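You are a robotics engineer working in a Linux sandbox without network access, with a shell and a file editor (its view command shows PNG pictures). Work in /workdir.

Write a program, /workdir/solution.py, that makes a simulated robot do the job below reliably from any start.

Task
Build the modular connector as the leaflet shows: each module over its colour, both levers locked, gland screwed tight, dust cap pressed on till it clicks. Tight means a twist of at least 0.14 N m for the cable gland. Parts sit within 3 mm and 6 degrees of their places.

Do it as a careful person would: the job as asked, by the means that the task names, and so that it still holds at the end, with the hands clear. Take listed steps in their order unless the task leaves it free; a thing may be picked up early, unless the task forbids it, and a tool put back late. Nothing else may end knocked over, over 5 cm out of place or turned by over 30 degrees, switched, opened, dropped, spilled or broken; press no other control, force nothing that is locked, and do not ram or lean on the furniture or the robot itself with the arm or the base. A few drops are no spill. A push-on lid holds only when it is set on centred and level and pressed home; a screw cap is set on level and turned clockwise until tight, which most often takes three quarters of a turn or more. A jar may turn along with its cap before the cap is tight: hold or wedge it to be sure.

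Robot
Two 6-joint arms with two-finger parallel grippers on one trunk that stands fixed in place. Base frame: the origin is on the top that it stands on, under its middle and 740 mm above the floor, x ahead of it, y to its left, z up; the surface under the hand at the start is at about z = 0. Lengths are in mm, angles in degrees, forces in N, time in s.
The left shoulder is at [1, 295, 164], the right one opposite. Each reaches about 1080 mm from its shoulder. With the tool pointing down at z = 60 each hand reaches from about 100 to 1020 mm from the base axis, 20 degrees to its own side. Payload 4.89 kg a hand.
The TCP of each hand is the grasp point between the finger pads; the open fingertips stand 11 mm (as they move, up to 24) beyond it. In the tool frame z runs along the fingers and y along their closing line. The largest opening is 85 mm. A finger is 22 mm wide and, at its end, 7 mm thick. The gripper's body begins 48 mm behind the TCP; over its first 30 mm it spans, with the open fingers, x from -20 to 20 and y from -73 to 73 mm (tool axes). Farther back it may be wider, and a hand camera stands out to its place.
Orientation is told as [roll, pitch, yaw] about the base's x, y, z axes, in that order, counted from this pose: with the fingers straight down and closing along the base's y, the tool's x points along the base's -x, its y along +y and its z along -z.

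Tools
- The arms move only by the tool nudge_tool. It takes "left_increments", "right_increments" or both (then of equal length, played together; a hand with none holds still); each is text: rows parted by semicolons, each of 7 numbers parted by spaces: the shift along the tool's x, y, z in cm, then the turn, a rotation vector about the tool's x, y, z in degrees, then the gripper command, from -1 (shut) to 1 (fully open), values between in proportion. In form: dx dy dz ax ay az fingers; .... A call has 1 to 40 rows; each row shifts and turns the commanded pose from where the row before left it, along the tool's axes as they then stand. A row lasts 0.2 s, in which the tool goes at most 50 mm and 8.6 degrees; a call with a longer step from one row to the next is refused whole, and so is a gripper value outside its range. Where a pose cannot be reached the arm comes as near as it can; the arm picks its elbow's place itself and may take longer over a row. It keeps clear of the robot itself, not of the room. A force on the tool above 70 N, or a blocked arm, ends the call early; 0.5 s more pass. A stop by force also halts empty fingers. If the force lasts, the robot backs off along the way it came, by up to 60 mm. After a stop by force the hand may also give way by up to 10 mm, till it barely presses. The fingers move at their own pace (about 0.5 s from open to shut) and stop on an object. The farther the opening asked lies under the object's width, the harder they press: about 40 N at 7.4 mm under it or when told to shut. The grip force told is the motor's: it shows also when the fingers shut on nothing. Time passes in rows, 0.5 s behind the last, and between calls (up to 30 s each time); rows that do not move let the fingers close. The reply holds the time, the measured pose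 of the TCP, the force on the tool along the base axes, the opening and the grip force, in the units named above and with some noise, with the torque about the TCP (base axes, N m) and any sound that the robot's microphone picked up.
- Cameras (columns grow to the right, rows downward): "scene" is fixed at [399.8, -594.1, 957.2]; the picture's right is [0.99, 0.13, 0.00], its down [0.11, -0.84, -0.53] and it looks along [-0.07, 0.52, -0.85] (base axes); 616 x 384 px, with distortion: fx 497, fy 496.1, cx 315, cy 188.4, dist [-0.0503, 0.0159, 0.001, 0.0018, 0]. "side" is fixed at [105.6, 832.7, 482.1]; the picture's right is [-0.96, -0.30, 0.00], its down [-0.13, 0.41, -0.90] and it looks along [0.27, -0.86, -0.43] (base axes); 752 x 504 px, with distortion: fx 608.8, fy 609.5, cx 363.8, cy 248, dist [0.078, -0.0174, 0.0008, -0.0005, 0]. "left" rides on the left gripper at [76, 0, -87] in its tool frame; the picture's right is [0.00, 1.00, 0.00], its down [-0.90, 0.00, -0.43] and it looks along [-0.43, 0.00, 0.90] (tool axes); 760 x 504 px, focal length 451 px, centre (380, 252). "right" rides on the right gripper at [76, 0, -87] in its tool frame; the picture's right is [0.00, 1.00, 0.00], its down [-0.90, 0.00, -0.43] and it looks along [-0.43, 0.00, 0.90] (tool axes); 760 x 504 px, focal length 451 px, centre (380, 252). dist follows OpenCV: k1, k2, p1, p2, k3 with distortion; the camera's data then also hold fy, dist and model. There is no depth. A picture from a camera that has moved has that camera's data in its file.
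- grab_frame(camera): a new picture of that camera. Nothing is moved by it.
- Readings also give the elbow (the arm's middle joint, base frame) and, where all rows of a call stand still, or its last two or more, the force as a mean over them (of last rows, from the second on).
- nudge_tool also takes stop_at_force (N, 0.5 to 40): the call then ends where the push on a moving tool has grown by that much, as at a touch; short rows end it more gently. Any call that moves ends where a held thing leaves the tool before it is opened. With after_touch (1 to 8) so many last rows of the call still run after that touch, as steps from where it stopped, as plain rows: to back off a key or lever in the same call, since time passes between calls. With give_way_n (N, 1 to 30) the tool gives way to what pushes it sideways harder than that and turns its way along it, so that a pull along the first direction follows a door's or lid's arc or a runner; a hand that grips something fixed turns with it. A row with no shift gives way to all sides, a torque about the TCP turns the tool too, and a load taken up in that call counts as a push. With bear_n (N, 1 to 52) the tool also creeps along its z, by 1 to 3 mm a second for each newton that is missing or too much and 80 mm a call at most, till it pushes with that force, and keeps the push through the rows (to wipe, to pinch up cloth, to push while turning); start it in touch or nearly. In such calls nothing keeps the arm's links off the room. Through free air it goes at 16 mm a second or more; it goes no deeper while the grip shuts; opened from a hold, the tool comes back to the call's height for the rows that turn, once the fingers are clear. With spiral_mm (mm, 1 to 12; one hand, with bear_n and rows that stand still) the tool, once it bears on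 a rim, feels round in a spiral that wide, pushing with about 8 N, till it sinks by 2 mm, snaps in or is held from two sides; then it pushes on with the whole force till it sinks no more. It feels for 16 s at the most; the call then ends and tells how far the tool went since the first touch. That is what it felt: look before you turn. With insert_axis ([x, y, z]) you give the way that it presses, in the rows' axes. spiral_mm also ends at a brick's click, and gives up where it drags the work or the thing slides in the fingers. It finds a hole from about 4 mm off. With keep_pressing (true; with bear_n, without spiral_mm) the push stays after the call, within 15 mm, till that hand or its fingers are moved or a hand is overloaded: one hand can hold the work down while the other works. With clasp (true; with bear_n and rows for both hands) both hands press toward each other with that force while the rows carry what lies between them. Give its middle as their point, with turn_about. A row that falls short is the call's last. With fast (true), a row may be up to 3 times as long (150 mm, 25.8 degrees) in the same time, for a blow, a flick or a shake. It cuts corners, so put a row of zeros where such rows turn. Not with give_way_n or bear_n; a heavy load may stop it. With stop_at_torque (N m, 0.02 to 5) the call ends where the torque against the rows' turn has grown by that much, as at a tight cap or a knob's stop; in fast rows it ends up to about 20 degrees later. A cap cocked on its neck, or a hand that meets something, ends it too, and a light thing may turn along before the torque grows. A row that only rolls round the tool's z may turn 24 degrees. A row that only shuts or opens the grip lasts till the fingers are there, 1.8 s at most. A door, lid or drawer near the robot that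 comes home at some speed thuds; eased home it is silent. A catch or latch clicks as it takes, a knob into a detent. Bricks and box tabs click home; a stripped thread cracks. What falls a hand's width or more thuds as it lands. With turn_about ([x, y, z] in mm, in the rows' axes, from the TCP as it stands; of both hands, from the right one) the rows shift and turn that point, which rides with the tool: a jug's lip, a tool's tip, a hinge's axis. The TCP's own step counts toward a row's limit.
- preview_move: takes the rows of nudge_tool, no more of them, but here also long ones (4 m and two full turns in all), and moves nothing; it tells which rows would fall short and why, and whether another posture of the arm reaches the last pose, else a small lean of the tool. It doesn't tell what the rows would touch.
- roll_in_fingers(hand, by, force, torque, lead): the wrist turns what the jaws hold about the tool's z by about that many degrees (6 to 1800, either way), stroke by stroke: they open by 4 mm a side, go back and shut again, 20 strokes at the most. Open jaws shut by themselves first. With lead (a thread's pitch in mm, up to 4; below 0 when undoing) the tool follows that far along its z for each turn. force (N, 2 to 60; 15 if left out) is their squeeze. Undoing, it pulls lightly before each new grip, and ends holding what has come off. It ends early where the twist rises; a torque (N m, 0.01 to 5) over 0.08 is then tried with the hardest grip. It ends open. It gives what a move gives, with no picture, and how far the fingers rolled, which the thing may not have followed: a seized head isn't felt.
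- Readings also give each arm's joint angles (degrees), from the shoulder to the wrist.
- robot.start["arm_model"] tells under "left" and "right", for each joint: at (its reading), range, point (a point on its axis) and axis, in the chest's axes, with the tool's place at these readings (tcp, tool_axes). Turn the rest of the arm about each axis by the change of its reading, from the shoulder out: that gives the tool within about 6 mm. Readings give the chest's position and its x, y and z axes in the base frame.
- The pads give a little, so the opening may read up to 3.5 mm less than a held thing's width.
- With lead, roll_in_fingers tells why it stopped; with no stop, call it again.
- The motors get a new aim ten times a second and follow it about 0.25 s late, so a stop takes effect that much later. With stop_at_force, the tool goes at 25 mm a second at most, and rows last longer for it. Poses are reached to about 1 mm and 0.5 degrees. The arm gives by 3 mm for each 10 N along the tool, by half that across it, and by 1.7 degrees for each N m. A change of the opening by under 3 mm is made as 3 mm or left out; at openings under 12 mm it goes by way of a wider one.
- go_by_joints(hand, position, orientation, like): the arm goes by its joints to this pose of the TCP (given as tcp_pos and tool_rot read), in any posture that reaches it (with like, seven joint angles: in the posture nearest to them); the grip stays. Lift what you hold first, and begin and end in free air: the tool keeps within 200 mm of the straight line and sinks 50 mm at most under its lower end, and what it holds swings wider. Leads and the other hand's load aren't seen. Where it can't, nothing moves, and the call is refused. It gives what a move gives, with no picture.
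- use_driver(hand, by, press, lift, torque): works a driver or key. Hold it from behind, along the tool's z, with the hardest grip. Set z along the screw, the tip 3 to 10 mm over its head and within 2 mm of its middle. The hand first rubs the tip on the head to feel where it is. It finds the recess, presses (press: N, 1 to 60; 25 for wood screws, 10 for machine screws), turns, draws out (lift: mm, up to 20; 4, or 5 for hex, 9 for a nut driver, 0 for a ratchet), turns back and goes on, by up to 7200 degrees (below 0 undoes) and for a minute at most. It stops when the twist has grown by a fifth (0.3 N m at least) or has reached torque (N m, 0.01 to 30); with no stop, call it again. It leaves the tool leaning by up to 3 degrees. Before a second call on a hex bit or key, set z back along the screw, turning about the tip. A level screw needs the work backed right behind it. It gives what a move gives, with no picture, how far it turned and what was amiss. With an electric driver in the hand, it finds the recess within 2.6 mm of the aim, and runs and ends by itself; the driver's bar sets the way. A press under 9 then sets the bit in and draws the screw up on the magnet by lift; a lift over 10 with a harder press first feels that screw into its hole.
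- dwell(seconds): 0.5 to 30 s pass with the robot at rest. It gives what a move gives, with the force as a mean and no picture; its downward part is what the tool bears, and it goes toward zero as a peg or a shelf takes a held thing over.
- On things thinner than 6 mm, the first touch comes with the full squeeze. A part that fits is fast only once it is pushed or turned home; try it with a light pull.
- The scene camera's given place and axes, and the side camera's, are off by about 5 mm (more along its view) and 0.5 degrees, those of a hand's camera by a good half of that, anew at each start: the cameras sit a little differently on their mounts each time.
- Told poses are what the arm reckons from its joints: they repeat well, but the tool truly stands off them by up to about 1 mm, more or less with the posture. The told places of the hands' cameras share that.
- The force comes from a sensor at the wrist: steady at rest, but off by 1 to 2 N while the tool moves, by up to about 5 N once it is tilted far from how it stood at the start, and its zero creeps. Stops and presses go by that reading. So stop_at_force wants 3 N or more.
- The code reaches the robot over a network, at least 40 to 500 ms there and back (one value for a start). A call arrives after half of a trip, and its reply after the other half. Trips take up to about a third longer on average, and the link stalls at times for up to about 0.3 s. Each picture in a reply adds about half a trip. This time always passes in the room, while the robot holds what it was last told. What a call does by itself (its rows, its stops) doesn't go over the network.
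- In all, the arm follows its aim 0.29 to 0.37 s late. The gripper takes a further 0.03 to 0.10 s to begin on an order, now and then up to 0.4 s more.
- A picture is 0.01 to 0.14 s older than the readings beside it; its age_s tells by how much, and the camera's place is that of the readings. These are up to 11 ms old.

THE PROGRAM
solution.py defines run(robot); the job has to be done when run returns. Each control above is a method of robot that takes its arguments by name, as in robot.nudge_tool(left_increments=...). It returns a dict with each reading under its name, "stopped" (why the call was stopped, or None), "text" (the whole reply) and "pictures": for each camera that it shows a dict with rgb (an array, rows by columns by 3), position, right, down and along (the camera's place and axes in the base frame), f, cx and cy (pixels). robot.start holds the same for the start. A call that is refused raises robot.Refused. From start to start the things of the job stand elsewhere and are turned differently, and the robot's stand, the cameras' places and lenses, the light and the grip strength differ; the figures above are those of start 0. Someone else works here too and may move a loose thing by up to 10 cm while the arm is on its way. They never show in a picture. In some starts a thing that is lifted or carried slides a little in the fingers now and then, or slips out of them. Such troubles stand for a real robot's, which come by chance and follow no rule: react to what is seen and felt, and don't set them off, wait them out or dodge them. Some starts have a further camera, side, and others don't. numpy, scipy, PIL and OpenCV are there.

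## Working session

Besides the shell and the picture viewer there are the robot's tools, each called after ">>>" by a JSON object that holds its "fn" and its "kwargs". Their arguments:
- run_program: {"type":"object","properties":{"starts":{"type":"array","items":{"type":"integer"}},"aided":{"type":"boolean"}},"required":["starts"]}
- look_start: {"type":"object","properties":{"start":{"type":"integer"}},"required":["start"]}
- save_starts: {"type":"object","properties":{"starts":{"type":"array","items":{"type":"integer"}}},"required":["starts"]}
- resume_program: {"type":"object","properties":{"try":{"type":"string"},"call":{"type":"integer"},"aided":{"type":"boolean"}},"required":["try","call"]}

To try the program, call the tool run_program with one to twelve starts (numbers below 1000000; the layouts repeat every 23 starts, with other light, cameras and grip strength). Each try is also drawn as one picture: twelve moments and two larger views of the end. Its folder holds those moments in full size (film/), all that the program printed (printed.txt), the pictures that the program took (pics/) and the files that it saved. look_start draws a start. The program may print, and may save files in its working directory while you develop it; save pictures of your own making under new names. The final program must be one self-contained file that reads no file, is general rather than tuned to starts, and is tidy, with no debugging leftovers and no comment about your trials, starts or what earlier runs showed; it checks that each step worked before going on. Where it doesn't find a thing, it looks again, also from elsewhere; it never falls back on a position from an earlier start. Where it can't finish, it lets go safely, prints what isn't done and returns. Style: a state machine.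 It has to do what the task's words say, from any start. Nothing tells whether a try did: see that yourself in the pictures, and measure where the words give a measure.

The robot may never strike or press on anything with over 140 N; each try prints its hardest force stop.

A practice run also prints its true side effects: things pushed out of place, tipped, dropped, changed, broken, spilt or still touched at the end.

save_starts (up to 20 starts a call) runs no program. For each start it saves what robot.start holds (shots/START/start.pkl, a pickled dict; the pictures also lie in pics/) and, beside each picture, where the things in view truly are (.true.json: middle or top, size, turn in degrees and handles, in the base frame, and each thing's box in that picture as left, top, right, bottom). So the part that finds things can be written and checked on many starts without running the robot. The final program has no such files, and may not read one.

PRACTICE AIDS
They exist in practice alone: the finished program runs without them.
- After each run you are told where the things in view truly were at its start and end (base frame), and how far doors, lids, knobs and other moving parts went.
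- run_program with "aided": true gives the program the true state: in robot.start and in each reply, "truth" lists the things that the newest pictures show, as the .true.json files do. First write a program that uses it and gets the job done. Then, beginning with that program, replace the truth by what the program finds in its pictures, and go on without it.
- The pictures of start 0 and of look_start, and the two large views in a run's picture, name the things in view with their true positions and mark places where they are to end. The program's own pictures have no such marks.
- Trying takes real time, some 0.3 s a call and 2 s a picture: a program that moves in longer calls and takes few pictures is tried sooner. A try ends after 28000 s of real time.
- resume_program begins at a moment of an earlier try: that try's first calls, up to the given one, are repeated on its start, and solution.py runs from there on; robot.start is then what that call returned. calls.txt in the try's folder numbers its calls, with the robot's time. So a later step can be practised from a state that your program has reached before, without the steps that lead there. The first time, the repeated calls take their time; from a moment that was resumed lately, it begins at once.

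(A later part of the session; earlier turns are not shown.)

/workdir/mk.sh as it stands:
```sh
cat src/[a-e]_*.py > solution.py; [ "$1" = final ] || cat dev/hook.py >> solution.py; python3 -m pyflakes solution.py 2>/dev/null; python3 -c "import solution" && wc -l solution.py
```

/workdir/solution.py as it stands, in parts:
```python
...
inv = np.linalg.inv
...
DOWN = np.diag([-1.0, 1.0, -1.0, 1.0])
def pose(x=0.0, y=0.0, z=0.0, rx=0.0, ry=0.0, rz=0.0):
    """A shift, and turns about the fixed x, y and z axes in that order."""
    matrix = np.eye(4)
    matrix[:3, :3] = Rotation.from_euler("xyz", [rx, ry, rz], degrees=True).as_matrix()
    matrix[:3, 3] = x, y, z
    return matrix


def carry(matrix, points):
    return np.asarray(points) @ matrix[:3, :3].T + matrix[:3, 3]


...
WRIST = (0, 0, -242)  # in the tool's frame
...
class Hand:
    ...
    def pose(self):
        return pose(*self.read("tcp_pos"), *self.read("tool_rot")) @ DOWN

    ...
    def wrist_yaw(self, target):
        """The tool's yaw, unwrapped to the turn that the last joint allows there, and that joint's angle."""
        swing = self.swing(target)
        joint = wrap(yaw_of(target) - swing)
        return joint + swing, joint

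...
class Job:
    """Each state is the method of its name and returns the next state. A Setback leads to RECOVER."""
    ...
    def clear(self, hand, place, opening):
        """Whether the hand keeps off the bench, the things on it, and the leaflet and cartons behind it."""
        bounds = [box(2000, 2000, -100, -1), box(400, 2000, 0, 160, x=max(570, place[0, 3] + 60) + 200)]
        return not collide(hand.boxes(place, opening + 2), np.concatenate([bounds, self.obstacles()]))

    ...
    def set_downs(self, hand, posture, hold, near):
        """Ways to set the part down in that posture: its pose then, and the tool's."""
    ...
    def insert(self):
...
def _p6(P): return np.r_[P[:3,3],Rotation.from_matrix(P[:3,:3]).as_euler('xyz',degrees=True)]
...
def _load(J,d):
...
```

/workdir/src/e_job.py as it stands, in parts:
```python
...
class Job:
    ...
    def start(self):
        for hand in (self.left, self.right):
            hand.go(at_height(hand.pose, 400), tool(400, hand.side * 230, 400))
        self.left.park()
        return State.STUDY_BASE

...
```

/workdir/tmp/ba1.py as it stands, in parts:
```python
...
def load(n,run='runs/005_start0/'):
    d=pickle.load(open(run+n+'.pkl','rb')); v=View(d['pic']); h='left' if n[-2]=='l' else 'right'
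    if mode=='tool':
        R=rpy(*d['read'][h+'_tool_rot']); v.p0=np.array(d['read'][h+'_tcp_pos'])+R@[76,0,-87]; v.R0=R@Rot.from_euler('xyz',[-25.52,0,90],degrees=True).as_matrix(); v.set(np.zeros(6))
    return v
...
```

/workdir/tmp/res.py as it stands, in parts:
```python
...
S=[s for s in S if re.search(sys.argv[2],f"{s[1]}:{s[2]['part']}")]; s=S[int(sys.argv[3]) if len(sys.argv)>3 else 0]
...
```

```bash
cd /workdir && cat src/b_*.py
```

```text
def box(length, width, bottom, top, x=0.0, y=0.0):
    """A box, as the matrix that maps the cube from -1 to 1 onto it."""
    return pose(x, y, (bottom + top) / 2) @ np.diag([length / 2, width / 2, (top - bottom) / 2, 1])


def grown(boxes, margin):
    boxes = boxes.copy()
    boxes[:, :3, :3] *= 1 + margin / norm(boxes[:, :3, :3], axis=1, keepdims=True)
    return boxes


def collide(these, those):
    """Whether one of these boxes cuts one of those: then no direction keeps the two apart."""
    one, other = np.broadcast_arrays(these[:, None, :3], those[None, :, :3])
    spans = np.concatenate([one[..., :3], other[..., :3]], -1)
    first, second = np.triu_indices(6, 1)
    directions = np.cross(spans[..., first], spans[..., second], axis=-2).swapaxes(-1, -2)
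    apart = abs(directions @ (one - other)[..., 3:])[..., 0] > abs(directions @ spans).sum(-1) + 1e-6
    return not apart.any(-1).all()


def gripper_boxes(opening):
    """Pads, links and body in the tool's frame."""
    tip, pad = fingertip(opening), opening / 2
    boxes = [box(44, 150, -90, -46)]
    for side in (-1, 1):
        boxes += [box(23, 8, tip - 39, tip + 0.5, y=side * (pad + 4)),
                  box(23, 15, tip - 39, tip - 19, y=side * (pad + 7.5)),
                  box(39, 32, -50, tip - 35, y=side * (pad + 18))]
    return np.array(boxes)


def hidden(points, boxes):
    """Which points lie behind one of the boxes, as seen from the origin."""
    into = inv(boxes)
    eye = into[:, None, :3, 3]
    ray = points @ into[:, :3, :3].transpose(0, 2, 1) + 1e-9
    near, far = (-1 - eye) / ray, (1 - eye) / ray
    enter, leave = np.minimum(near, far).max(2), np.maximum(near, far).min(2)
    return ((enter < leave) & (leave > 0) & (enter < 1 - 2 / norm(points, axis=1))).any(0)


# ---------------------------------------------------------------- seeing

CAMERA = pose(76, 0, -87, -25.52, 0, 90)
CUBE = np.array(list(product((-1, 1), repeat=3)), float)
NOTHING = np.zeros((0, 4, 4))
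LEVEL = (10, 10, 0, 0, 0, 10)
GRID = 1.5

# How the colour changes outward across an edge.
ANY = np.zeros(3)
REDDER = np.array([1.0, 0, 0])
GREENER = np.array([0, 1.0, 0])
BRIGHTER = np.ones(3) / 3 ** 0.5
LESS_RED = np.array([-1, 1, 0]) / 2 ** 0.5

# An edge is a row: point, outward direction, colour change, the side it is seen from (0: any) and its group.
POINT, OUTWARD, CHANGE, SIDE, GROUP = slice(0, 3), slice(3, 6), slice(6, 9), 9, 10


def outline(length, width, z, change, x=0.0, corner=3.0, spacing=4.0, side=0):
    rows = []
    for sign in (-1, 1):
        for along in np.linspace(corner - length / 2, length / 2 - corner, round(length / spacing)):
            rows.append([x + along, sign * width / 2, z, 0, sign, 0, *change, side, 0])
        for across in np.linspace(corner - width / 2, width / 2 - corner, round(width / spacing)):
            rows.append([x + sign * length / 2, across, z, sign, 0, 0, *change, side, 0])
    return np.array(rows)


def circle(diameter, z, change, x=0.0, y=0.0, count=16, side=0):
    angles = np.arange(count) * 2 * np.pi / count
    return np.array([[x + diameter / 2 * c, y + diameter / 2 * s, z, c, s, 0, *change, side, 0]
                     for c, s in zip(np.cos(angles), np.sin(angles))])


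def moved(edges, matrix):
    edges = edges.copy()
    edges[:, POINT], edges[:, OUTWARD] = carry(matrix, edges[:, POINT]), edges[:, OUTWARD] @ matrix[:3, :3].T
    return edges


def grouped(*groups):
    """The edges of one group may all lie a little farther in or out, as blur and glare make them."""
    return np.vstack([np.c_[np.vstack(group)[:, :GROUP], np.full(len(np.vstack(group)), number)]
                      for number, group in enumerate(groups)])


def swollen(edges, swells):
    return edges[:, POINT] + swells[edges[:, GROUP].astype(int), None] * edges[:, OUTWARD]


def joined(*edge_sets):
    return grouped(*([edges[edges[:, GROUP] == group]] for edges in edge_sets for group in np.unique(edges[:, GROUP])))


@dataclass(eq=False)
class Shape:
    """What a thing looks like from above."""
    edges: np.ndarray
    solids: np.ndarray
    face: np.ndarray = None
    colour: tuple = None
    round: bool = False
    swell: float = 0.3
    gloss: float = 0.5         # how much its brightness varies
    ways: tuple = (0,)         # the turns at which it looks much alike and has to be told apart
    beside: np.ndarray = None  # points on the bench round it


@dataclass
class Sighting:
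    """A fitted pose, the share of edges in view, the share of those that were found, and the doubt in mm."""
    pose: np.ndarray
    seen: float
    found: float
    doubt: float


class View:
    """A picture from a hand's camera."""

    def __init__(self, picture, hand):
        image = picture["rgb"].astype(np.float32)
        red, green, blue = image[::4, ::4].reshape(-1, 3).T
        mat = green[(green > red + 20) & (green > blue)]
        self.image = image * np.float32(110 / np.median(mat) if len(mat) > 1000 else 1)
        self.focal, self.centre = picture["f"], np.array([picture["cx"], picture["cy"]]) - 0.5
        self.hand, self.tool = hand, hand.pose
        self.blockers = inv(hand.mount) @ gripper_boxes(hand.width)[1:]

    @property
    def camera(self):
        return self.tool @ self.hand.mount

    def without(self, boxes):
        """The same view, in which these boxes (base frame) hide what lies behind them."""
        view = copy(self)
        view.blockers = np.concatenate([self.blockers, inv(self.camera) @ boxes])
        return view

    def pixels(self, points):
        return points[..., :2] / np.maximum(points[..., 2:], 1) * self.focal + self.centre

    def within(self, pixels, margin=3):
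        return ((pixels > margin) & (pixels < np.array(self.image.shape[1::-1]) - 1 - margin)).all(-1)

    def sample(self, pixels, image=None):
        return cv2.remap(self.image if image is None else image, pixels.astype(np.float32), None,
                         cv2.INTER_CUBIC, borderMode=cv2.BORDER_REPLICATE)

    def shows(self, points, solids=NOTHING):
        return self.within(self.pixels(points)) & ~hidden(points, np.concatenate([self.blockers, solids]))

    def colours(self, points, solids=NOTHING):
        """The colours at those of the points that are in view."""
        points = carry(inv(self.camera), points)
        return self.sample(self.pixels(points)[None])[0][self.shows(points, inv(self.camera) @ solids)]

    def top_view(self, grid):
        """The picture as it falls on a grid of points, and where the fingers leave it clear."""
        clear = np.ones(self.image.shape[:2], np.float32)
        for blocker in self.blockers:
            cv2.fillConvexPoly(clear, cv2.convexHull(self.pixels(carry(blocker, CUBE)).astype(np.int32)), 0)
        pixels = self.pixels(carry(inv(self.camera), grid))
        clear = self.within(pixels) & (self.sample(pixels, cv2.erode(clear, np.ones((7, 7)))) > 0.5)
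        return self.sample(pixels, cv2.GaussianBlur(self.image, None, 0.8)).clip(0), clear

    def match(self, shape, placing, swells, reach):
        """Looks across each edge in view for the nearest clear change of colour."""
        edges = moved(shape.edges, placing)
        edges[:, POINT] = swollen(edges, swells)
        facing = -(edges[:, POINT] * edges[:, OUTWARD]).sum(1)
        expected = facing * edges[:, SIDE] >= 0
        shown = expected & self.shows(edges[:, POINT], placing @ shape.solids)
        if not shown.any():
            return None
        points, outward, change = (edges[shown][:, columns] for columns in (POINT, OUTWARD, CHANGE))
        pixels = self.pixels(points)
        along = self.pixels(points + np.cross(outward, placing[:3, 2])) - pixels
        along /= norm(along, axis=1)[:, None]
        across = along[:, ::-1] * [1, -1]
        across *= np.sign(((self.pixels(points + outward) - pixels) * across).sum(1))[:, None]

        steps = np.arange(-reach - 2, reach + 2.1, 0.5)
        lines = pixels[:, None] + steps[:, None] * across[:, None]
        profile = np.mean([self.sample(lines + aside * along[:, None]) for aside in (-1, 0, 1)], axis=0)
        slope = 2 * gaussian_filter1d(profile, 1.2, axis=1, order=1)
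        slope = np.where(change.any(1)[:, None], (slope * change[:, None]).sum(2), norm(slope, axis=2))
        before, middle, after = slope[:, :-2], slope[:, 1:-1], slope[:, 2:]
        peaks = (middle >= before) & (middle > after) & (middle > 2.5) & (abs(steps[1:-1]) <= reach)
        merit = np.sqrt(middle * peaks + 0.0) * np.exp(-0.8 * (steps[1:-1] / reach) ** 2)
        best = np.arange(len(merit)), merit.argmax(1)
        bend = np.minimum(before[best] - 2 * middle[best] + after[best], -1e-6)
        offset = steps[1:-1][best[1]] + 0.25 * (before[best] - after[best]) / bend
        found = peaks[best]
        return dict(edges=shape.edges[shown][found], pixels=(pixels + offset[:, None] * across)[found],
                    across=across[found], shown=shape.edges[shown], expected=expected.sum())


def by_direction(edges):
    """How many edges face each of the four sides."""
    return np.bincount(np.round(np.arctan2(edges[:, 4], edges[:, 3]) / (np.pi / 2)).astype(int) % 4, minlength=4)


def fit(views, shape, placing, slack, reaches=(6, 4, 2.5, 2)):
    """The numbers for which the shape, put before each camera by placing(numbers, view), meets the edges seen.

    Slack is how far each number may plausibly lie from zero. Also returns how good the fit is.
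    """
    count, groups = len(slack), int(shape.edges[:, GROUP].max()) + 1
    prior = np.diag((np.r_[slack, np.full(groups, shape.swell)] + 1e-4) ** -2)
    numbers = np.zeros(count + groups)
    for reach in reaches:
        matches = [(view, view.match(shape, placing(numbers[:count], view), numbers[count:], reach)) for view in views]
        matches = [(view, match) for view, match in matches if match and len(match["edges"])]
        if not matches:
            return numbers[:count], 0.0, 0.0, np.inf

        def misses(trial):
            return np.concatenate([((view.pixels(carry(placing(trial[:count], view), swollen(match["edges"], trial[count:])))
                                     - match["pixels"]) * match["across"]).sum(1) for view, match in matches])

        miss, step = misses(numbers), np.zeros(len(numbers))
        slopes = np.transpose([misses(numbers + 0.01 * unit) - miss for unit in np.eye(len(numbers))]) * 100
        for tolerance in np.linspace(reach, reach / 4, 8):
            weights = 1 / (1 + ((miss + slopes @ step) / tolerance) ** 2)
            normal = slopes.T * weights @ slopes + prior
            step = -np.linalg.solve(normal, slopes.T * weights @ miss + prior @ numbers)
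        numbers = numbers + step
    shown, edges = (np.vstack([match[key] for _, match in matches]) for key in ("shown", "edges"))
    found, looked_for = by_direction(edges[abs(miss + slopes @ step) < 1]), by_direction(shown)
    share = (found.sum() / len(shown) + ((found + 0.5) / (looked_for + 0.5)).min()) / 2
    seen = len(shown) / sum(match["expected"] for _, match in matches)
    return numbers[:count], seen, share, float(np.sqrt(np.diag(inv(normal))[:2].max()))


def sight(views, shape, guess, slack=LEVEL, reaches=(6, 4, 2.5, 2)):
    """Fits a thing near the guess; slack is its freedom along and about its own axes."""
    numbers, *quality = fit(views, shape, lambda numbers, view: inv(view.camera) @ guess @ pose(*numbers), slack, reaches)
    return Sighting(guess @ pose(*numbers), *quality)


def calibrate(hand, views, shape, guess):
    """Corrects the camera's place on the hand from several views of one thing."""
    mount = hand.mount

    def placing(numbers, view):
        return inv(view.tool @ mount @ pose(*numbers[3:])) @ guess @ pose(*numbers[:2], rz=numbers[2])

    numbers, *quality = fit(views, shape, placing, [10, 10, 10, 3, 3, 5, 0.3, 0.3, 0.3], (14, 10, 6, 4, 2.5, 2))
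    hand.mount, hand.calibrated = mount @ pose(*numbers[3:]), True
    return Sighting(guess @ pose(*numbers[:2], rz=numbers[2]), *quality)


def likeness(colours, colour, gloss=0.5):
    """From 0 to 1; glare may wash a colour out and shade may darken it."""
    colours, colour = np.asarray(colours) + 20.0, np.asarray(colour) + 20.0
    tint, own = colours / colours.sum(-1, keepdims=True) - 1 / 3, colour / colour.sum() - 1 / 3
    strength = np.clip(tint @ own / (own @ own + 1e-6), 0.55, 1.35)
    off_tint = norm(tint - strength[..., None] * own, axis=-1) / 0.055
    off_light = np.log(colours.sum(-1) / colour.sum()) / gloss
    return np.exp(-(off_tint ** 2 + off_light ** 2) / 2)


def candidates(views, shape, area, foot, heading):
    """Poses in the area (x from, x to, y from, y to) where edge directions and colour are most like the shape's."""
    height = shape.face[0, 2]
    xs, ys = np.arange(*area[:2], GRID), np.arange(*area[2:], GRID)
    grid = np.stack(np.meshgrid(xs, ys, [foot + height], indexing="ij"), -1)[:, :, 0]
    maps, cover = 0, 0
    for view in views:
        image, clear = view.top_view(grid)
        by_x, by_y = np.gradient(np.log(image + 20), axis=(0, 1))
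        energy = (by_x ** 2 + by_y ** 2).sum(2) + 0.01
        layers = (by_x ** 2 - by_y ** 2).sum(2) / energy, 2 * (by_x * by_y).sum(2) / energy, likeness(image, shape.colour, shape.gloss)
        maps, cover = maps + np.array(layers) * clear, cover + clear
    maps = [cv2.GaussianBlur(layer, None, 0.7) for layer in np.float32(maps / np.maximum(cover, 1))]

    edges = shape.edges[abs(shape.edges[:, 2] - height) < 5]
    radius = int(norm(edges[:, :2], axis=1).max() / GRID) + 2

    def correlate(layer, points, weights):
        kernel = np.zeros((2 * radius + 1,) * 2, np.float32)
        np.add.at(kernel, tuple(np.round(points[:, :2] / GRID).astype(int).T + radius), weights / len(points))
        return cv2.filter2D(layer, -1, kernel, borderType=cv2.BORDER_CONSTANT)

    best, best_yaw = np.zeros(grid.shape[:2]), np.zeros(grid.shape[:2])
    for yaw in [heading] if shape.round else heading + np.arange(-90, 90, 150 / radius):
        turned = moved(edges, pose(rz=yaw))
        nx, ny = turned[:, OUTWARD][:, :2].T
        lines = correlate(maps[0], turned, nx ** 2 - ny ** 2) + correlate(maps[1], turned, 2 * nx * ny)
        score = lines * (correlate(maps[2], carry(pose(rz=yaw), shape.face), 1) + 0.05)
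        best_yaw[score > best] = yaw
        best = np.maximum(best, score)
    poses = []
    for _ in range(5):
        row, column = np.unravel_index(best.argmax(), best.shape)
        poses.append(pose(xs[row], ys[column], foot, rz=best_yaw[row, column]))
        best[max(row - 4, 0):row + 5, max(column - 4, 0):column + 5] = -1
    return poses


def stands_free(view, shape, place):
    """From 0 to 1: how much of what lies round a thing is green bench, and how little of it looks like the thing."""
    colours = view.colours(carry(place, shape.beside), place @ grown(shape.solids, 2))
    bench, alike = colours[:, 0] < 0.8 * colours[:, 1], likeness(colours, shape.colour, shape.gloss) > 0.4
    return min(1, 0.4 + bench.mean()) * (1 - alike.mean()) if len(colours) else 0.0


def recognise(views, shape, guess):
    """Fits the shape near the guess; the merit, from 0 to 1, is how well edges and colour agree."""
    merits, poses = [], []
    for view in views:
        if view.shows(carry(inv(view.camera) @ guess, shape.face)).mean() > 0.5:
            sighting = sight([view], shape, guess, LEVEL if view.hand.calibrated else (10, 10, 5, 0, 0, 10))
            colours = view.colours(carry(sighting.pose, shape.face))
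            if len(colours) and sighting.seen > 0.6:
                merit = sighting.found * np.median(likeness(colours, shape.colour, shape.gloss)) ** 0.5 * min(1, sighting.seen + 0.2)
                if shape.beside is not None:
                    merit *= stands_free(view, shape, sighting.pose)
                merits.append(merit)
                poses.append(at_height(sighting.pose, guess[2, 3]))
    return ((max(merits) + np.mean(merits)) / 2, poses[np.argmax(merits)]) if merits else (0.0, guess)


def find(views, shape, area, foot, heading):
    """The places in the area that may show the shape, best first, each with its merit.

    Of the two ways round in which a thing looks alike, each is the one nearer to the heading.
    """
    finds = [recognise(views, shape, guess @ pose(rz=way))
             for guess in candidates(views, shape, area, foot, heading) for way in shape.ways]
    return sorted(finds, key=lambda item: -item[0])
```

```bash
cd /workdir && cat dev/hook.py dev/x5.py tmp/res.py tmp/ed.py tmp/rc.py tmp/lg.py tmp/sm.py
```

```text
# ======== development log
import pickle as _pk, traceback as _tb
np.set_printoptions(precision=2,suppress=True,linewidth=200)
_D=dict(n=0,pic=0,truth={},clock=0,job=None)
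def _log(*a): print(*a,file=open('log.txt','a'))
def _p6(P): return np.r_[P[:3,3],Rotation.from_matrix(P[:3,:3]).as_euler('xyz',degrees=True)]
class _R:
    def __init__(s,r): s._r=r; s.start=r.start; s.Refused=r.Refused
    def __getattr__(s,k):
        f=getattr(s._r,k)
        def g(**a):
            if _D['n']>1800: raise SystemExit('call limit')
            r=f(**a); _D['n']+=1; _D['clock']=r.get('clock',_D['clock'])
            for t in r.get('truth') or []: _D['truth'][t['name']]=t
            if k=='grab_frame': _D['last']=r.get('truth')
            if k not in('grab_frame','preview_move'):
                h='left' if 'left_increments' in a or a.get('hand')=='left' else 'right'; o={x:y for x,y in a.items() if 'incr' not in x}
                ex={x:y for x,y in r.items() if not(x.startswith(('left_','right_','chest')) or 'joints allow' in x or 'stopped in' in x or 'stops so far' in x or x in('text','clock','truth','pictures','stopped'))}
                _log('     .',_D['n'],r['clock'],h[0],*(str(r[h+'_'+x]).replace(' ','') for x in('tcp_pos','tool_rot','ft_force')),'T',r[h+'_wrist_torque'][2],'w',r[h+'_gripper_width'],r[h+'_grip_force'],o or '',('STOP '+r['stopped'][:75]) if r['stopped'] else '',('EXTRA '+str(ex)[:300]) if ex else '')
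            return r
        return g
_NM={'gasket':'profile gasket','hood':'connector hood',**{c+' module':n+' module' for n,c in zip('power pin air signal control earth'.split(),MODULES)}}
_vi=View.__init__
def _view(s,picture,hand):
    _vi(s,picture,hand); _D['pic']+=1; s.n=_D['pic']; J=_D['job']
    p=dict(picture); p['png']=cv2.imencode('.jpg',p.pop('rgb')[...,::-1],[cv2.IMWRITE_JPEG_QUALITY,97,cv2.IMWRITE_JPEG_SAMPLING_FACTOR,0x111111])[1]
    _pk.dump(dict(n=s.n,call=_D['n'],tag=_D.get('state'),hand=hand.name,pic=p,tool=hand.pose,width=hand.width,truth=_D.get('last'),mount=hand.mount,base=J.base,hold=J.hold,part=J.part and J.part.name,ppose=J.part and J.part.pose,seated=len(J.seated)),open('v.pkl','ab'))
    t=[t for t in _D.get('last') or [] if J.part and t['name']==_NM.get(J.part.name,J.part.name)]
    _log('   pic',s.n,'call',_D['n'],*(('truth',t[0]['centre'],t[0]['yaw'],'tilt',t[0]['tilt'],'in tool',carry(inv(hand.pose),t[0]['centre']).round(1)) if t else ()))
View.__init__=_view
_sight=sight
def sight(views,shape,guess,*a,**k):
    s=_sight(views,shape,guess,*a,**k); f=_tb.extract_stack(limit=2)[0].name
    if f not in('recognise','traces') and(f!='sight_held' or s.found>.5): _log('   ',f,'#%d'%views[0].n,'d',_p6(inv(guess)@s.pose),'at',_p6(s.pose)[[0,1,2,5]],'seen/found/doubt',np.array([s.seen,s.found,s.doubt]))
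    return s
_find=find
def find(*a,**k):
    r=_find(*a,**k); _D['state'].startswith('search') or _log('    find',[(round(float(m),2),_p6(p)[[0,1,5]].round().tolist()) for m,p in r[:2]]); return r
_tr=Job.traces
def _traces(J,*a):
    r=_tr(J,*a); _log('    traces',[(round(float(m),2),J.part.postures.index(q),_p6(p)[[0,1,5]].round().tolist()) for m,q,p in r[:3]]); return r
Job.traces=_traces
_cal=calibrate
def calibrate(hand,views,*a):
    s=_cal(hand,views,*a); _log('    calibrate',len(views),_p6(inv(CAMERA)@hand.mount),np.array([s.seen,s.found])); return s
def _dump(J):
    plain=lambda o,skip:{k:v for k,v in vars(o).items() if k not in skip}
    return dict(job=plain(J,('robot','left','right','hand','parts','seated','part','overview','start','grip')),grip=J.grip and vars(J.grip),hand=J.hand.name,part=J.part and J.part.name,seated=[p.name for p in J.seated],
      parts=[dict(name=p.name,pose=p.pose,rest=p.rest,seat=p.seat,pi=p.postures.index(p.posture)) for p in J.parts],hands={h.name:plain(h,('robot','readings','random')) for h in(J.left,J.right)})
def _load(J,d):
    vars(J).update(d['job']); J.hand=getattr(J,d['hand'])
    for n,h in d['hands'].items(): vars(getattr(J,n)).update(h)
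    J.parts=parts_in_order([p['name'].split()[0] for p in d['parts'][3:9]]) if d['parts'] else []
    for p,q in zip(J.parts,d['parts']):
        vars(p).update(q); p.posture=p.postures[q.get('pi',0)]
        if 'rest' not in q: p.rest=J.holder@IN_HOLDER[p.shape] if p.shape in IN_HOLDER else J.gasket_rest if p.shape is GASKET else None
    J.grip=Grip(**d['grip']) if d.get('grip') else None
    by={p.name:p for p in J.parts}; J.part=by.get(d['part']); J.seated=[by[n] for n in d['seated']]
_RESUME=None
def _before(J,name): return name
def _wrap(name):
    f=getattr(Job,name)
    def g(s):
        _D['state']=name+':'+(s.part.name if s.part else ''); _log('STATE',_D['state'],'call',_D['n'],'t',_D['clock'])
        _pk.dump((_D['n'],name,_dump(s)),open('s.pkl','ab'))
        try: return f(s)
        except Exception as e: _log('SETBACK',_D['state'],repr(e)[:300]); raise
    setattr(Job,name,g)
for _s in State:
    if _s is not State.DONE: _wrap(_s.name.lower())
def run(robot):
    _D['job']=J=Job(_R(robot))
    if _RESUME:
        import base64; _D['n'],name,d=_pk.loads(base64.b64decode(_RESUME)); _load(J,d); J.start=lambda:State[_before(J,name).upper()]
    J.run(); _log('END',_D['clock'],_D['n'],_D['pic'])

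# development: lets chosen parts fall once, early in the carry, to practise the recovery
_rng=None; _dropped=set()
_aim=Job.aim
def _drop_aim(J):
    global _rng
    P,H=J.part,J.hand
    if _rng is None: _rng=np.random.default_rng(int(abs(J.robot.start['left_tcp_pos'][0]*10+J.robot.start['right_tcp_pos'][1]*7))+_SEED)
    if any(k in P.name for k in _DROP) and P.name not in _dropped:
        _dropped.add(P.name); rng=_rng; H.holding=False
        t=rng.uniform(15,45); a=rng.uniform(0,6.28)
        if P.long: t*=.3
        d=(45,0) if P.shape in(PIN,BUSH) else H.pose[:2,1]*45 if P.shape is GASKET else (0,0)
        H.go(at_height(pose(*d)@H.pose,rng.uniform(75,130))@pose(rx=t*np.cos(a)*.7,ry=t*np.sin(a)*.7)); H.opening=H.width+(20 if P.shape is GASKET else 8)
        H.go(pose(*rng.normal(0,8,2),25)@H.pose,H.pose,step=12); _log('DROPPED',P.name)
        raise Setback('dropped on purpose')
    return _aim(J)
Job.aim=_drop_aim
# usage: res.py RUN pattern [nth] [extra.py] : builds solution.py to resume RUN at the entry of a state
import sys,glob,pickle,base64,os,re
d=glob.glob(f'/workdir/runs/*{sys.argv[1]}*')[-1]; f=open(d+'/s.pkl','rb'); S=[]
try:
    while 1: S.append(pickle.load(f))
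except EOFError: pass
S=[s for s in S if re.search(sys.argv[2],f"{s[1]}:{s[2]['part']}")]; s=S[int(sys.argv[3]) if len(sys.argv)>3 else 0]
os.system('cd /workdir; sh mk.sh >/dev/null')
open('/workdir/solution.py','a').write(f"_RESUME={base64.b64encode(pickle.dumps(s))!r}\n"+(open(sys.argv[4]).read() if len(sys.argv)>4 else ''))
print(d.split('/')[-1],'call',s[0],s[1],s[2]['part'])
def sub(f,a,b):
    f={'a':'src/a_geometry.py','b':'src/b_vision.py','c':'src/c_parts.py','d':'src/d_hand.py','e':'src/e_job.py','h':'dev/hook.py'}.get(f,f)
    s=open(f).read(); assert s.count(a)==1,(f,s.count(a),a); open(f,'w').write(s.replace(a,b))
def between(f,a,b,new):
    f={'a':'src/a_geometry.py','b':'src/b_vision.py','c':'src/c_parts.py','d':'src/d_hand.py','e':'src/e_job.py','h':'dev/hook.py'}.get(f,f)
    s=open(f).read(); i=s.index(a); j=s.index(b,i) if b else len(s); open(f,'w').write(s[:i]+new+s[j:])
# usage: rc.py runprefix [maxlines]: recovery digest
import sys,re,glob
for d in sorted(glob.glob(f'/workdir/runs/{sys.argv[1]}*')):
    print('==',d.split('/')[-1]); L=open(d+'/log.txt').read().splitlines(); st=''; out=[]; lastt=None
    for l in L:
        if l.startswith('STATE'):
            st=l.split()[1]
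            if re.match('search|fetch|give|find_base|finish|shift',st): out.append('\n '+re.sub(r' t .*','',l[6:]).replace(' module','').replace(' call ','@'))
            elif st.startswith('grasp') and out and not out[-1].endswith('ok'): out.append(' grasp ok')
        elif l.startswith(('SETBACK','DROPPED')): out.append('\n !'+l[8:90].replace(' module','').replace('Setback',''))
        elif l.startswith('    traces'):
            t=eval(l[10:]); out.append(' '+'|'.join(f"{m}p{q}{[int(v) for v in p]}".replace(' ','') for m,q,p in t[:2]))
        elif l.startswith('   pic') and 'truth' in l and st.startswith('search'):
            t=re.search(r'truth (.*) in tool',l).group(1).replace('.0','').replace(', ',',')
            if t!=lastt: out.append(' TRUE'+t); lastt=t
        elif l.startswith('     .') and 'EXTRA' in l and 'reach' in l: out.append(' [short:'+l.split('EXTRA')[1][60:130]+']')
    print(''.join(out)[:int(sys.argv[2]) if len(sys.argv)>2 else 3000])
# usage: lg.py run from_pattern to_pattern [a|v]   compact log view
import sys,re,glob
d=glob.glob(f'/workdir/runs/*{sys.argv[1]}*')[-1]; L=open(d+'/log.txt').read().splitlines()
mode=sys.argv[4] if len(sys.argv)>4 else ''
a=next(i for i,l in enumerate(L) if re.search(sys.argv[2],l)); b=next((i for i,l in enumerate(L) if i>a and re.search(sys.argv[3],l)),len(L))
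for i in range(a,b):
    l=L[i]; mv=l.startswith('     .')
    if mv and mode!='a' and not(('STOP' in l or 'EXTRA' in l or '{' in l or '{' in L[min(i+1,len(L)-1)]) and mode!='v'): continue
    if mode!='a' and (l.startswith('STATE') and not re.search('search|recover|fetch|lever|tighten|press|finish',l) or l.startswith('   pic') and ('truth' not in l or mode!='t')): continue
    l=l.replace('seen/found/doubt','').replace("'stop_at_force'",'f').replace('stopped in row','row'); l=re.sub(r'\((right|left) hand\).*?(EXTRA|$)',r'\2',l)
    l=re.sub(r'(?<=[\[ ])-?0\. ',' 0 ',l); l=re.sub(r'\.0\b','',l); print(re.sub(r' +',' ',l).replace('[ ','[').replace(' ]',']')[:220])
# usage: sm.py runprefix : base moves, slides, jams and setbacks
exec(open('/workdir/tmp/off.py').read()); import re
for d in sorted(glob.glob(f'/workdir/runs/{sys.argv[1]}*')):
    R=recs(d); out=[]; last=None
    for n,r in R.items():
        t=[t for t in r['truth'] or [] if t['name']=='base housing']
        if t:
            b=np.r_[t[0]['centre'][:2],t[0]['yaw']]
            if last is not None and abs(b-last).max()>1.5: out.append(f"#{n} {r['tag'][:14]} base{(b-last).astype(int).tolist()}".replace(', ',','))
            if last is None or abs(b-last).max()>1.5: last=b
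    L=open(d+'/log.txt').read().splitlines(); st=[l.split(' call')[0][6:] for l in L if l.startswith('STATE')]
    from collections import Counter
    out+=[f'{k} x{c}' for k,c in Counter(st).items() if c>1 and k.startswith(('insert','grasp')) or k.startswith('fetch')]
    h={}
    for n,r in R.items():
        if r['tag'].startswith('grasp') and r['hold'] is not None: h[r['part']]=r['hold'][2,3]
        elif r['tag'].startswith('verify') and r['hold'][2,3]-h[r['part']]>1.5: out.append(f"slide {r['part']} {r['hold'][2,3]-h[r['part']]:.1f}")
    out+=[l[8:90] for l in L if l.startswith('SETBACK')]
    print(d.split('/')[-1],'; '.join(out))
```

```bash
cd /workdir && python3 tmp/res.py 041_start62 'fetch:cable' && cat > tmp/t5.py <<'E'
import sys; sys.path.insert(0,'/workdir')
import os; os.chdir('/workdir/tmp')
import solution as S, pickle, base64, numpy as np
from solution import *
n,name,d=pickle.loads(base64.b64decode(S._RESUME))
class R: start={}; Refused=Exception
J=Job(R); S._load(J,d); P=J.part
print(P.name,S._p6(P.pose),J.height,[ (p.name,S._p6(p.pose)[:2]) for p in J.parts if p not in J.seated], S._p6(J.base))
for h in (J.right,J.left):
  for g in P.posture.grips:
    pl=P.pose@g.tool
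    print(h.name,S._p6(pl@DOWN).round(),J.clear(h,pl,g.opening),any(J.set_downs(h,P.upright,inv(g.tool),P.pose)),np.hypot(*(carry(pl,WRIST)[:2]-(60,h.side*420))).round(), round(h.wrist_yaw(pl)[1]))
E
python3 tmp/t5.py; python3 tmp/lg.py 041_start62 'STATE locate:cable' 'STATE fetch:dust' a | head -30; cat dev/x4.py
```

```text
041_start62 call 902 fetch cable gland
cable gland [114.89 367.16   0.     0.    -0.     0.  ] 168.0 [('cable gland', array([114.89, 367.16])), ('dust cap', array([336.42,  54.06]))] [263.24 -25.15  -0.    -0.    -0.   -79.58]
right [115. 367.  41.   0.   0. -90.] True True 789.0 -166
right [115. 367.  41.   0.   0. -45.] True True 789.0 -121
right [115. 367.  41.   0.  -0.   0.] True True 789.0 -76
right [ 115.  367.   41.   -0.    0. -135.] True True 789.0 149
right [115. 367.  41.   0.  -0.  45.] True True 789.0 -31
right [ 115.  367.   41.   -0.    0. -180.] True True 789.0 104
right [115. 367.  41.  -0.  -0.  90.] True True 789.0 14
right [115. 367.  41.  -0.  -0. 135.] True True 789.0 59
right [115. 359.  44.   0.  20. -90.] True True 699.0 -165
right [121. 362.  44.   0.  20. -45.] True True 733.0 -115
right [123. 367.  44.   0.  20.   0.] True True 801.0 -70
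right [ 109.  362.   44.   -0.   20. -135.] True True 723.0 145
right [121. 373.  44.   0.  20.  45.] True True 860.0 -28
right [ 107.  367.   44.   -0.   20. -180.] True True 788.0 97
right [115. 375.  44.  -0.  20.  90.] True True 880.0 12
right [109. 373.  44.  -0.  20. 135.] True True 851.0 53
right [115. 375.  44.   0. -20. -90.] True True 880.0 -168
right [109. 373.  44.   0. -20. -45.] True True 851.0 -127
right [107. 367.  44.   0. -20.   0.] True True 788.0 -83
right [ 121.  373.   44.   -0.  -20. -135.] True True 860.0 152
right [109. 362.  44.   0. -20.  45.] True True 723.0 -35
right [ 123.  367.   44.   -0.  -20. -180.] True True 801.0 110
right [115. 359.  44.  -0. -20.  90.] True True 699.0 15
right [121. 362.  44.  -0. -20. 135.] True True 733.0 65
right [115. 381.  43.   0. -35. -90.] True True 941.0 -169
right [105. 377.  43.   0. -35. -45.] True True 896.0 -130
right [102. 367.  43.   0. -35.   0.] True True 793.0 -87
right [ 124.  377.   43.   -0.  -35. -135.] True True 909.0 154
right [105. 358.  43.   0. -35.  45.] True True 682.0 -38
right [ 128.  367.   43.   -0.  -35. -180.] True True 814.0 114
right [115. 354.  43.  -0. -35.  90.] True True 637.0 17
right [124. 358.  43.  -0. -35. 135.] True True 699.0 69
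left [115. 367.  41.   0.   0. -90.] True True 76.0 -136
left [115. 367.  41.   0.   0. -45.] True True 76.0 -91
left [115. 367.  41.   0.  -0.   0.] True True 76.0 -46
left [ 115.  367.   41.   -0.    0. -135.] True True 76.0 179
left [115. 367.  41.   0.  -0.  45.] True True 76.0 -1
left [ 115.  367.   41.   -0.    0. -180.] True True 76.0 134
left [115. 367.  41.  -0.  -0.  90.] True True 76.0 44
left [115. 367.  41.  -0.  -0. 135.] True True 76.0 89
left [115. 359.  44.   0.  20. -90.] True True 154.0 -81
left [121. 362.  44.   0.  20. -45.] True True 167.0 -53
left [123. 367.  44.   0.  20.   0.] True True 155.0 -39
left [ 109.  362.   44.   -0.   20. -135.] True True 117.0 -130
left [121. 373.  44.   0.  20.  45.] True True 120.0 -50
left [ 107.  367.   44.   -0.   20. -180.] True True 64.0 -146
left [115. 375.  44.  -0.  20.  90.] True True 67.0 -35
left [109. 373.  44.  -0.  20. 135.] True True 15.0 -84
left [115. 375.  44.   0. -20. -90.] True True 67.0 145
left [109. 373.  44.   0. -20. -45.] True True 15.0 96
left [107. 367.  44.   0. -20.   0.] True True 64.0 34
left [ 121.  373.   44.   -0.  -20. -135.] True True 120.0 130
left [109. 362.  44.   0. -20.  45.] True True 117.0 50
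left [ 123.  367.   44.   -0.  -20. -180.] True True 155.0 141
left [115. 359.  44.  -0. -20.  90.] True True 154.0 99
left [121. 362.  44.  -0. -20. 135.] True True 167.0 127
left [115. 381.  43.   0. -35. -90.] True True 113.0 119
left [105. 377.  43.   0. -35. -45.] True True 76.0 91
left [102. 367.  43.   0. -35.   0.] True True 111.0 61
left [ 124.  377.   43.   -0.  -35. -135.] True True 171.0 156
left [105. 358.  43.   0. -35.  45.] True True 169.0 101
left [ 128.  367.   43.   -0.  -35. -180.] True True 214.0 156
left [115. 354.  43.  -0. -35.  90.] True True 212.0 126
left [124. 358.  43.  -0. -35. 135.] True True 228.0 144
STATE locate:cable gland call 847 t 1118.4
 . 849 1120.4 l [350.4,229.2,260.1] [-0.1,0.1,-20.2] [-0.4,-0.7,0.9] T -0.04 w 85.2 0.2 EXTRA {'hardest press of base, trunk or arm so far': '81 N'}
 . 850 1123.5 l [225.5,105.2,619] [0.4,-0.2,-39.8] [-0.4,-0.4,0.5] T -0.02 w 85.2 0.1 EXTRA {'hardest press of base, trunk or arm so far': '81 N'}
 . 876 1131.7 r [350.6,-230.7,260] [0.3,0.2,20] [-1.3,0.7,0.3] T 0 w 69.2 0.2 EXTRA {'hardest press of base, trunk or arm so far': '81 N'}
 . 877 1134.8 l [349.6,230.8,260.6] [0,0.2,-19.9] [0,-0.8,1.2] T -0.03 w 85.2 0.1 EXTRA {'hardest press of base, trunk or arm so far': '81 N'}
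 . 878 1137.8 r [226.7,-106.5,619.8] [-0.1,-0.4,40] [-0.6,0.5,0.4] T -0.01 w 69.2 0.1 EXTRA {'hardest press of base, trunk or arm so far': '81 N'}
STATE fetch:cable gland call 902 t 1137.8
 . 1000 1161.3 l [349.4,229.8,260.4] [0.1,-0.2,-20] [-0.4,-0.8,0.7] T 0 w 85.2 0 EXTRA {'hardest press of base, trunk or arm so far': '81 N'}
 . 1001 1164.4 r [349,-231.9,260.4] [-0.1,0,20.1] [-0.9,0.4,0.7] T 0 w 69.2 0 EXTRA {'hardest press of base, trunk or arm so far': '81 N'}
 . 1002 1167.4 l [227.4,106.1,619.8] [0.3,-0.1,-39.9] [-0.3,0.3,0.4] T -0.03 w 85.2 0.2 EXTRA {'hardest press of base, trunk or arm so far': '81 N'}

def run(robot):
    _D['job']=J=Job(_R(robot)); J.start(); h=J.right; h.stand_by(150)
    import re
    def why(*way):
        t=robot.preview_move(**h.as_text(h.rows(way,120,40)))['text']
        return '.' if 'every row is in reach' in t else 'B' if "robot's body" in t else 'S' if 'itself' in t else (_log(t[:300]) or '?')
    for yaw,lean in ((0,0),(90,0),(180,0),(-90,0),(60,15),(60,0),(60,-15)):
        _log('MAP',yaw,lean)
        for x in (120,150,180,210,240):
            _log('MAP',x,''.join(why(tool(330,y/2,220,yaw),tool(x,y,200,yaw,lean),tool(x,y,25,yaw,lean)) for y in range(-450,451,50)))
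```

```bash
cd /workdir && grep -n -m3 -B6 'hardest press' runs/040_start62/log.txt runs/041_start62/log.txt | cut -c1-260 | head -60; grep -l 'hardest press' runs/*/log.txt; cat tmp/dist.py; grep -n 'cable' runs/041_start62/log.txt | head; cat runs/041_start62/printed.txt | tail -5
```

```text
runs/040_start62/log.txt-220-     . 214 280.0 l [490.1,-183.3,145.4] [0.0,-30.3,-9.4] [0.9,-1.1,1.5] T 0.1 w 50.8 0.0   
runs/040_start62/log.txt-221-     . 215 281.5 l [489.5,-183.6,61.8] [-0.2,-30.2,-9.2] [-0.7,-0.9,1.3] T 0.12 w 50.8 0.1   
runs/040_start62/log.txt-222-     . 216 283.7 l [489.5,-183.3,26.3] [-0.2,-30.1,-9.2] [0.7,-0.1,0.8] T 0.03 w 50.8 0.0 {'stop_at_force': 8}  
runs/040_start62/log.txt-223-     . 217 285.9 l [489.5,-183.3,26.3] [-0.2,-30.1,-9.2] [0.5,-0.4,0.4] T 0.06 w 38.0 43.4   
runs/040_start62/log.txt-224-     . 218 287.9 l [489.3,-183.8,152.8] [-0.2,-30.1,-9.2] [1.1,-0.6,0.4] T 0.05 w 38.0 43.6   
runs/040_start62/log.txt-225-     . 223 294.6 l [462.8,-163.1,62.4] [0.4,57.7,81.0] [0.7,-1.3,1.9] T -0.27 w 38.0 43.6   
runs/040_start62/log.txt:226:     . 224 298.4 l [465.6,-164.5,54.6] [-1.1,57.8,79.7] [0.9,-1.6,0.9] T -0.3 w 38.0 43.7 {'stop_at_force': 5} STOP stopped in row 10 (left hand): the arm was blocked (forearm on something ou EXTRA {'the left forearm leant on somet
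runs/040_start62/log.txt:227:     . 225 299.9 l [465.5,-164.5,54.7] [-1.1,57.8,79.7] [1.0,-1.4,0.8] T -0.31 w 51.6 0.0   EXTRA {'hardest press of base, trunk or arm so far': '81 N'}
runs/040_start62/log.txt:228:     . 226 301.3 l [471.3,-126.9,78.2] [-1.1,57.9,79.8] [0.7,-1.4,1.5] T -0.27 w 51.6 0.0   EXTRA {'hardest press of base, trunk or arm so far': '81 N'}
--
runs/041_start62/log.txt-1-STATE search:yellow module call 431 t 0
runs/041_start62/log.txt:2:     . 438 575.9 l [291.1,250.3,269.9] [0.0,20.1,-0.3] [0.1,0.5,0.7] T -0.03 w 57.6 0.0   EXTRA {'hardest press of base, trunk or arm so far': '81 N'}
runs/041_start62/log.txt-3-   pic 1 call 439 truth [321.0, -294.0, 8.0] 53.0 tilt 88 in tool [-120.8 -544.1  234.7]
runs/041_start62/log.txt:4:     . 442 578.4 l [420.7,251.0,269.8] [-0.1,20.0,0.1] [-0.3,0.2,0.8] T -0.06 w 57.6 0.1   EXTRA {'hardest press of base, trunk or arm so far': '81 N'}
runs/041_start62/log.txt-5-   pic 2 call 443 truth [321.0, -294.0, 8.0] 53.0 tilt 88 in tool [   5.  -544.3  281.4]
runs/041_start62/log.txt:6:     . 446 581.5 l [419.4,-1.0,270.3] [0.0,20.0,0.1] [-0.1,0.2,0.1] T -0.07 w 57.6 0.1   EXTRA {'hardest press of base, trunk or arm so far': '81 N'}
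runs/040_start62/log.txt
runs/041_start62/log.txt
exec(open('/workdir/tmp/off.py').read())
for d in sorted(sum((glob.glob(f'/workdir/runs/{p}*') for p in sys.argv[1:]),[])):
    if not glob.glob(d+'/v.pkl'): continue
    f=open(d+'/v.pkl','rb'); last={}; out=[]; touched=set(); n=0
    NM={'gasket':'profile gasket','hood':'connector hood',**{c+' module':n+' module' for n,c in zip('power pin air signal control earth'.split(),MODULES)}}
    while n<200:
        try: r=pickle.load(f); n+=1
        except EOFError: break
        for t in r['truth'] or []:
            c=np.r_[t['centre'],t.get('yaw',0)]; k=t['name']
            if k in last and k not in touched and norm(c[:2]-last[k][0][:2])>15 and 'lever' not in k: out.append(f"{k} {last[k][1]}..{r['tag']}#{r['n']} {last[k][0].astype(int).tolist()}>{c.astype(int).tolist()}".replace(', ',','))
            last[k]=c,r['tag']+f"#{r['n']}"
        if r['part'] and r['width']<51 and r['tag'].startswith(('grasp','fetch','aim')) and (r['tag'].startswith('aim') or r['ppose'] is not None and r['tool'][2,3]<65): touched.add(NM.get(r['part'],r['part']))
    if out: print(d.split('/')[-1],'; '.join(out))
395:STATE locate:cable gland call 847 t 1118.4
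401:STATE fetch:cable gland call 902 t 1137.8
423:STATE locate:cable gland call 1116 t 1208.0
427:STATE fetch:cable gland call 1168 t 1221.8
447:STATE locate:cable gland call 1380 t 1291.0
451:STATE fetch:cable gland call 1432 t 1306.0
462:STATE locate:cable gland call 1631 t 1356.9
466:STATE fetch:cable gland call 1683 t 1369.1
call limit
```

```bash
cd /workdir && sed -n 226p runs/040_start62/log.txt; ls runs/040_start62; grep -n '^ *224\b' -A3 runs/040_start62/calls.txt | cut -c1-600; python3 tmp/dist.py 040 041; python3 - <<'E'
import pickle,glob
d=pickle.load(open(glob.glob('shots/0/start.pkl')[0],'rb'))
import json
print(json.dumps(d['arm_model']))
E
python3 tmp/rc.py 040_start62 1500
```

```text
     . 224 298.4 l [465.6,-164.5,54.6] [-1.1,57.8,79.7] [0.9,-1.6,0.9] T -0.3 w 38.0 43.7 {'stop_at_force': 5} STOP stopped in row 10 (left hand): the arm was blocked (forearm on something ou EXTRA {'the left forearm leant on something, up to 81 N': '', 'hardest press of base, trunk or arm so far': '81 N'}
calls.txt
film
film.png
log.txt
pics
printed.txt
s.pkl
solution.py
v.pkl
224:224 298.4 s nudge_tool
225-225 299.9 s nudge_tool
226-226 301.3 s nudge_tool
227-227 301.5 s preview_move
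040_start62 module frame grasp:module frame#16..aim:module frame#17 [173,153,13,-99]>[342,-9,129,-79]; guide pin grasp:guide pin#21..aim:guide pin#22 [375,-60,29,-90]>[242,63,115,-79]; guide bush grasp:guide bush#25..aim:guide bush#26 [375,-100,25,-90]>[264,-53,112,-79]; power module grasp:black module#36..search:black module#37 [386,-170,18,-79]>[505,-186,8,-9]; power module search:black module#45..grasp:black module#46 [505,-186,8,-9]>[466,-182,18,86]; power module grasp:black module#53..aim:black module#54 [466,-182,18,86]>[255,-13,106,101]; pin module grasp:orange module#58..aim:orange module#59 [242,-194,18,-75]>[259,-28,109,-79]; air module grasp:blue module#63..search:blue module#64 [322,-222,18,-102]>[176,-118,8,-153]; air module search:blue module#72..grasp:blue module#73 [176,-118,8,-153]>[160,-120,18,147]; air module grasp:blue module#75..aim:blue module#76 [160,-120,18,147]>[263,-45,108,-79]; signal module grasp:white module#80..aim:white module#81 [218,-317,18,-113]>[267,-64,109,-79]
040_start68 module frame grasp:module frame#16..aim:module frame#17 [190,231,13,-125]>[340,-21,129,-87]; guide pin grasp:guide pin#21..aim:guide pin#22 [375,-60,29,-90]>[250,63,116,-86]; guide bush grasp:guide bush#25..aim:guide bush#26 [375,-100,25,-90]>[257,-56,111,-86]; power module grasp:black module#36..search:black module#37 [321,-144,18,-64]>[282,-184,8,-144]; pin module fetch:orange module#54..search:black module#55 [308,-212,18,-47]>[381,-200,18,-77]; power module search:black module#57..grasp:black module#58 [282,-184,8,-144]>[161,-80,18,96]; power module grasp:black module#60..aim:black module#61 [162,-80,18,96]>[255,-13,107,-86]; pin module grasp:orange module#65..aim:orange module#66 [381,-200,18,-77]>[256,-30,108,-86]
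041_start62 control module grasp:yellow module#12..aim:yellow module#13 [320,-299,18,-127]>[269,-81,108,-79]; earth module grasp:green module#19..search:green module#20 [181,-237,18,-76]>[123,-233,8,-6]; earth module search:green module#28..search:green module#29 [123,-233,8,-6]>[180,-160,8,-36]; earth module grasp:green module#34..aim:green module#35 [180,-160,18,-66]>[263,-39,108,101]; profile gasket grasp:gasket#39..search:gasket#40 [306,163,11,-1]>[294,114,3,-1]; profile gasket search:gasket#42..grasp:gasket#43 [294,114,3,-1]>[306,167,11,0]; profile gasket grasp:gasket#45..aim:gasket#46 [306,167,11,0]>[343,-10,137,-79]; connector hood grasp:hood#51..aim:hood#52 [452,251,29,-80]>[343,-11,133,-80]; dust cap fetch:dust cap#59..fetch:dust cap#60 [337,53,7,-58]>[360,60,7,-58]
{"left": {"at": [25.27, 16.95, 0.0, 73.22, 90.14, 89.95, 25.23], "range": [[-170.0, 170.0], [-95.0, 112.0], [0.0, 0.0], [2.0, 164.0], [-66.0, 273.0], [-170.0, 170.0], [-175.0, 175.0]], "point": [[60.0, 420.0, 0.0], [1.1, 295.2, 0.0], [1.1, 295.2, 0.0], [169.1, 360.8, 406.6], [523.5, 193.4, 405.4], [469.3, 78.6, 405.4], [559.7, 35.8, 305.4]], "axis": [[0.0, 0.0, -1.0], [0.4269, 0.9043, 0.0], [0.0, 0.0, 0.0], [0.4269, 0.9043, 0.0], [-0.4269, -0.9043, 0.0], [0.9043, -0.4269, -0.0005], [0.0008, 0.0006, 1.0]], "slides": [false, false, false, false, false, false, false], "tcp": [559.6, 35.7, 163.3], "tool_axes": [[-1.0, 0.0008, 0.0008], [0.0008, 1.0, -0.0006], [-0.0008, -0.0006, -1.0]]}, "right": {"at": [-23.61, -4.87, 0.0, 101.51, 96.59, 90.01, -23.54], "range": [[-170.0, 170.0], [-95.0, 112.0], [0.0, 0.0], [2.0, 164.0], [-66.0, 273.0], [-170.0, 170.0], [-175.0, 175.0]], "point": [[60.0, -420.0, 0.0], [115.3, -293.6, 0.0], [115.3, -293.6, 0.0], [29.7, -399.1, 423.5], [386.5, -555.1, 378.2], [437.4, -438.7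, 378.2], [528.9, -478.8, 278.1]], "axis": [[0.0, 0.0, 1.0], [0.4005, 0.9163, 0.0], [0.0, 0.0, 0.0], [0.4005, 0.9163, 0.0], [-0.4005, -0.9163, 0.0], [-0.9163, 0.4005, 0.0008], [-0.0008, 0.0001, -1.0]], "slides": [false, false, false, false, false, false, false], "tcp": [528.8, -478.7, 136.1], "tool_axes": [[-1.0, 0.0013, 0.0008], [0.0013, 1.0, 0.0001], [-0.0008, 0.0001, -1.0]]}}
== 040_start62

 !black
 search:black@175 TRUE[505,-186,8] -9 tilt 88 0.93p1[507,-187,171]|0.72p2[538,22,-12] 0.78p1[505,-186,171]|0.68p1[505,-184,-9]
 fetch:black@211 grasp ok
 search:black@232 TRUE[466,-182,18] 86 tilt 0 0.71p0[466,-182,-95]|0.65p2[467,-182,-95] grasp ok
 !blue
 search:blue@308 TRUE[176,-118,8] -153 tilt 88 1.11p1[177,-119,-154]|0.72p1[178,-119,-60] 0.96p1[176,-118,-153]|0.67p1[177,-120,27]
 fetch:blue@344 grasp ok
 !yellow [short:: 'row 1 (row 1: joint 3 at its end (1 is at the shoulder); short by 8]
 search:yellow@431
 !search:yellow TypeError("'numpy.float32' object is not iterable")
```

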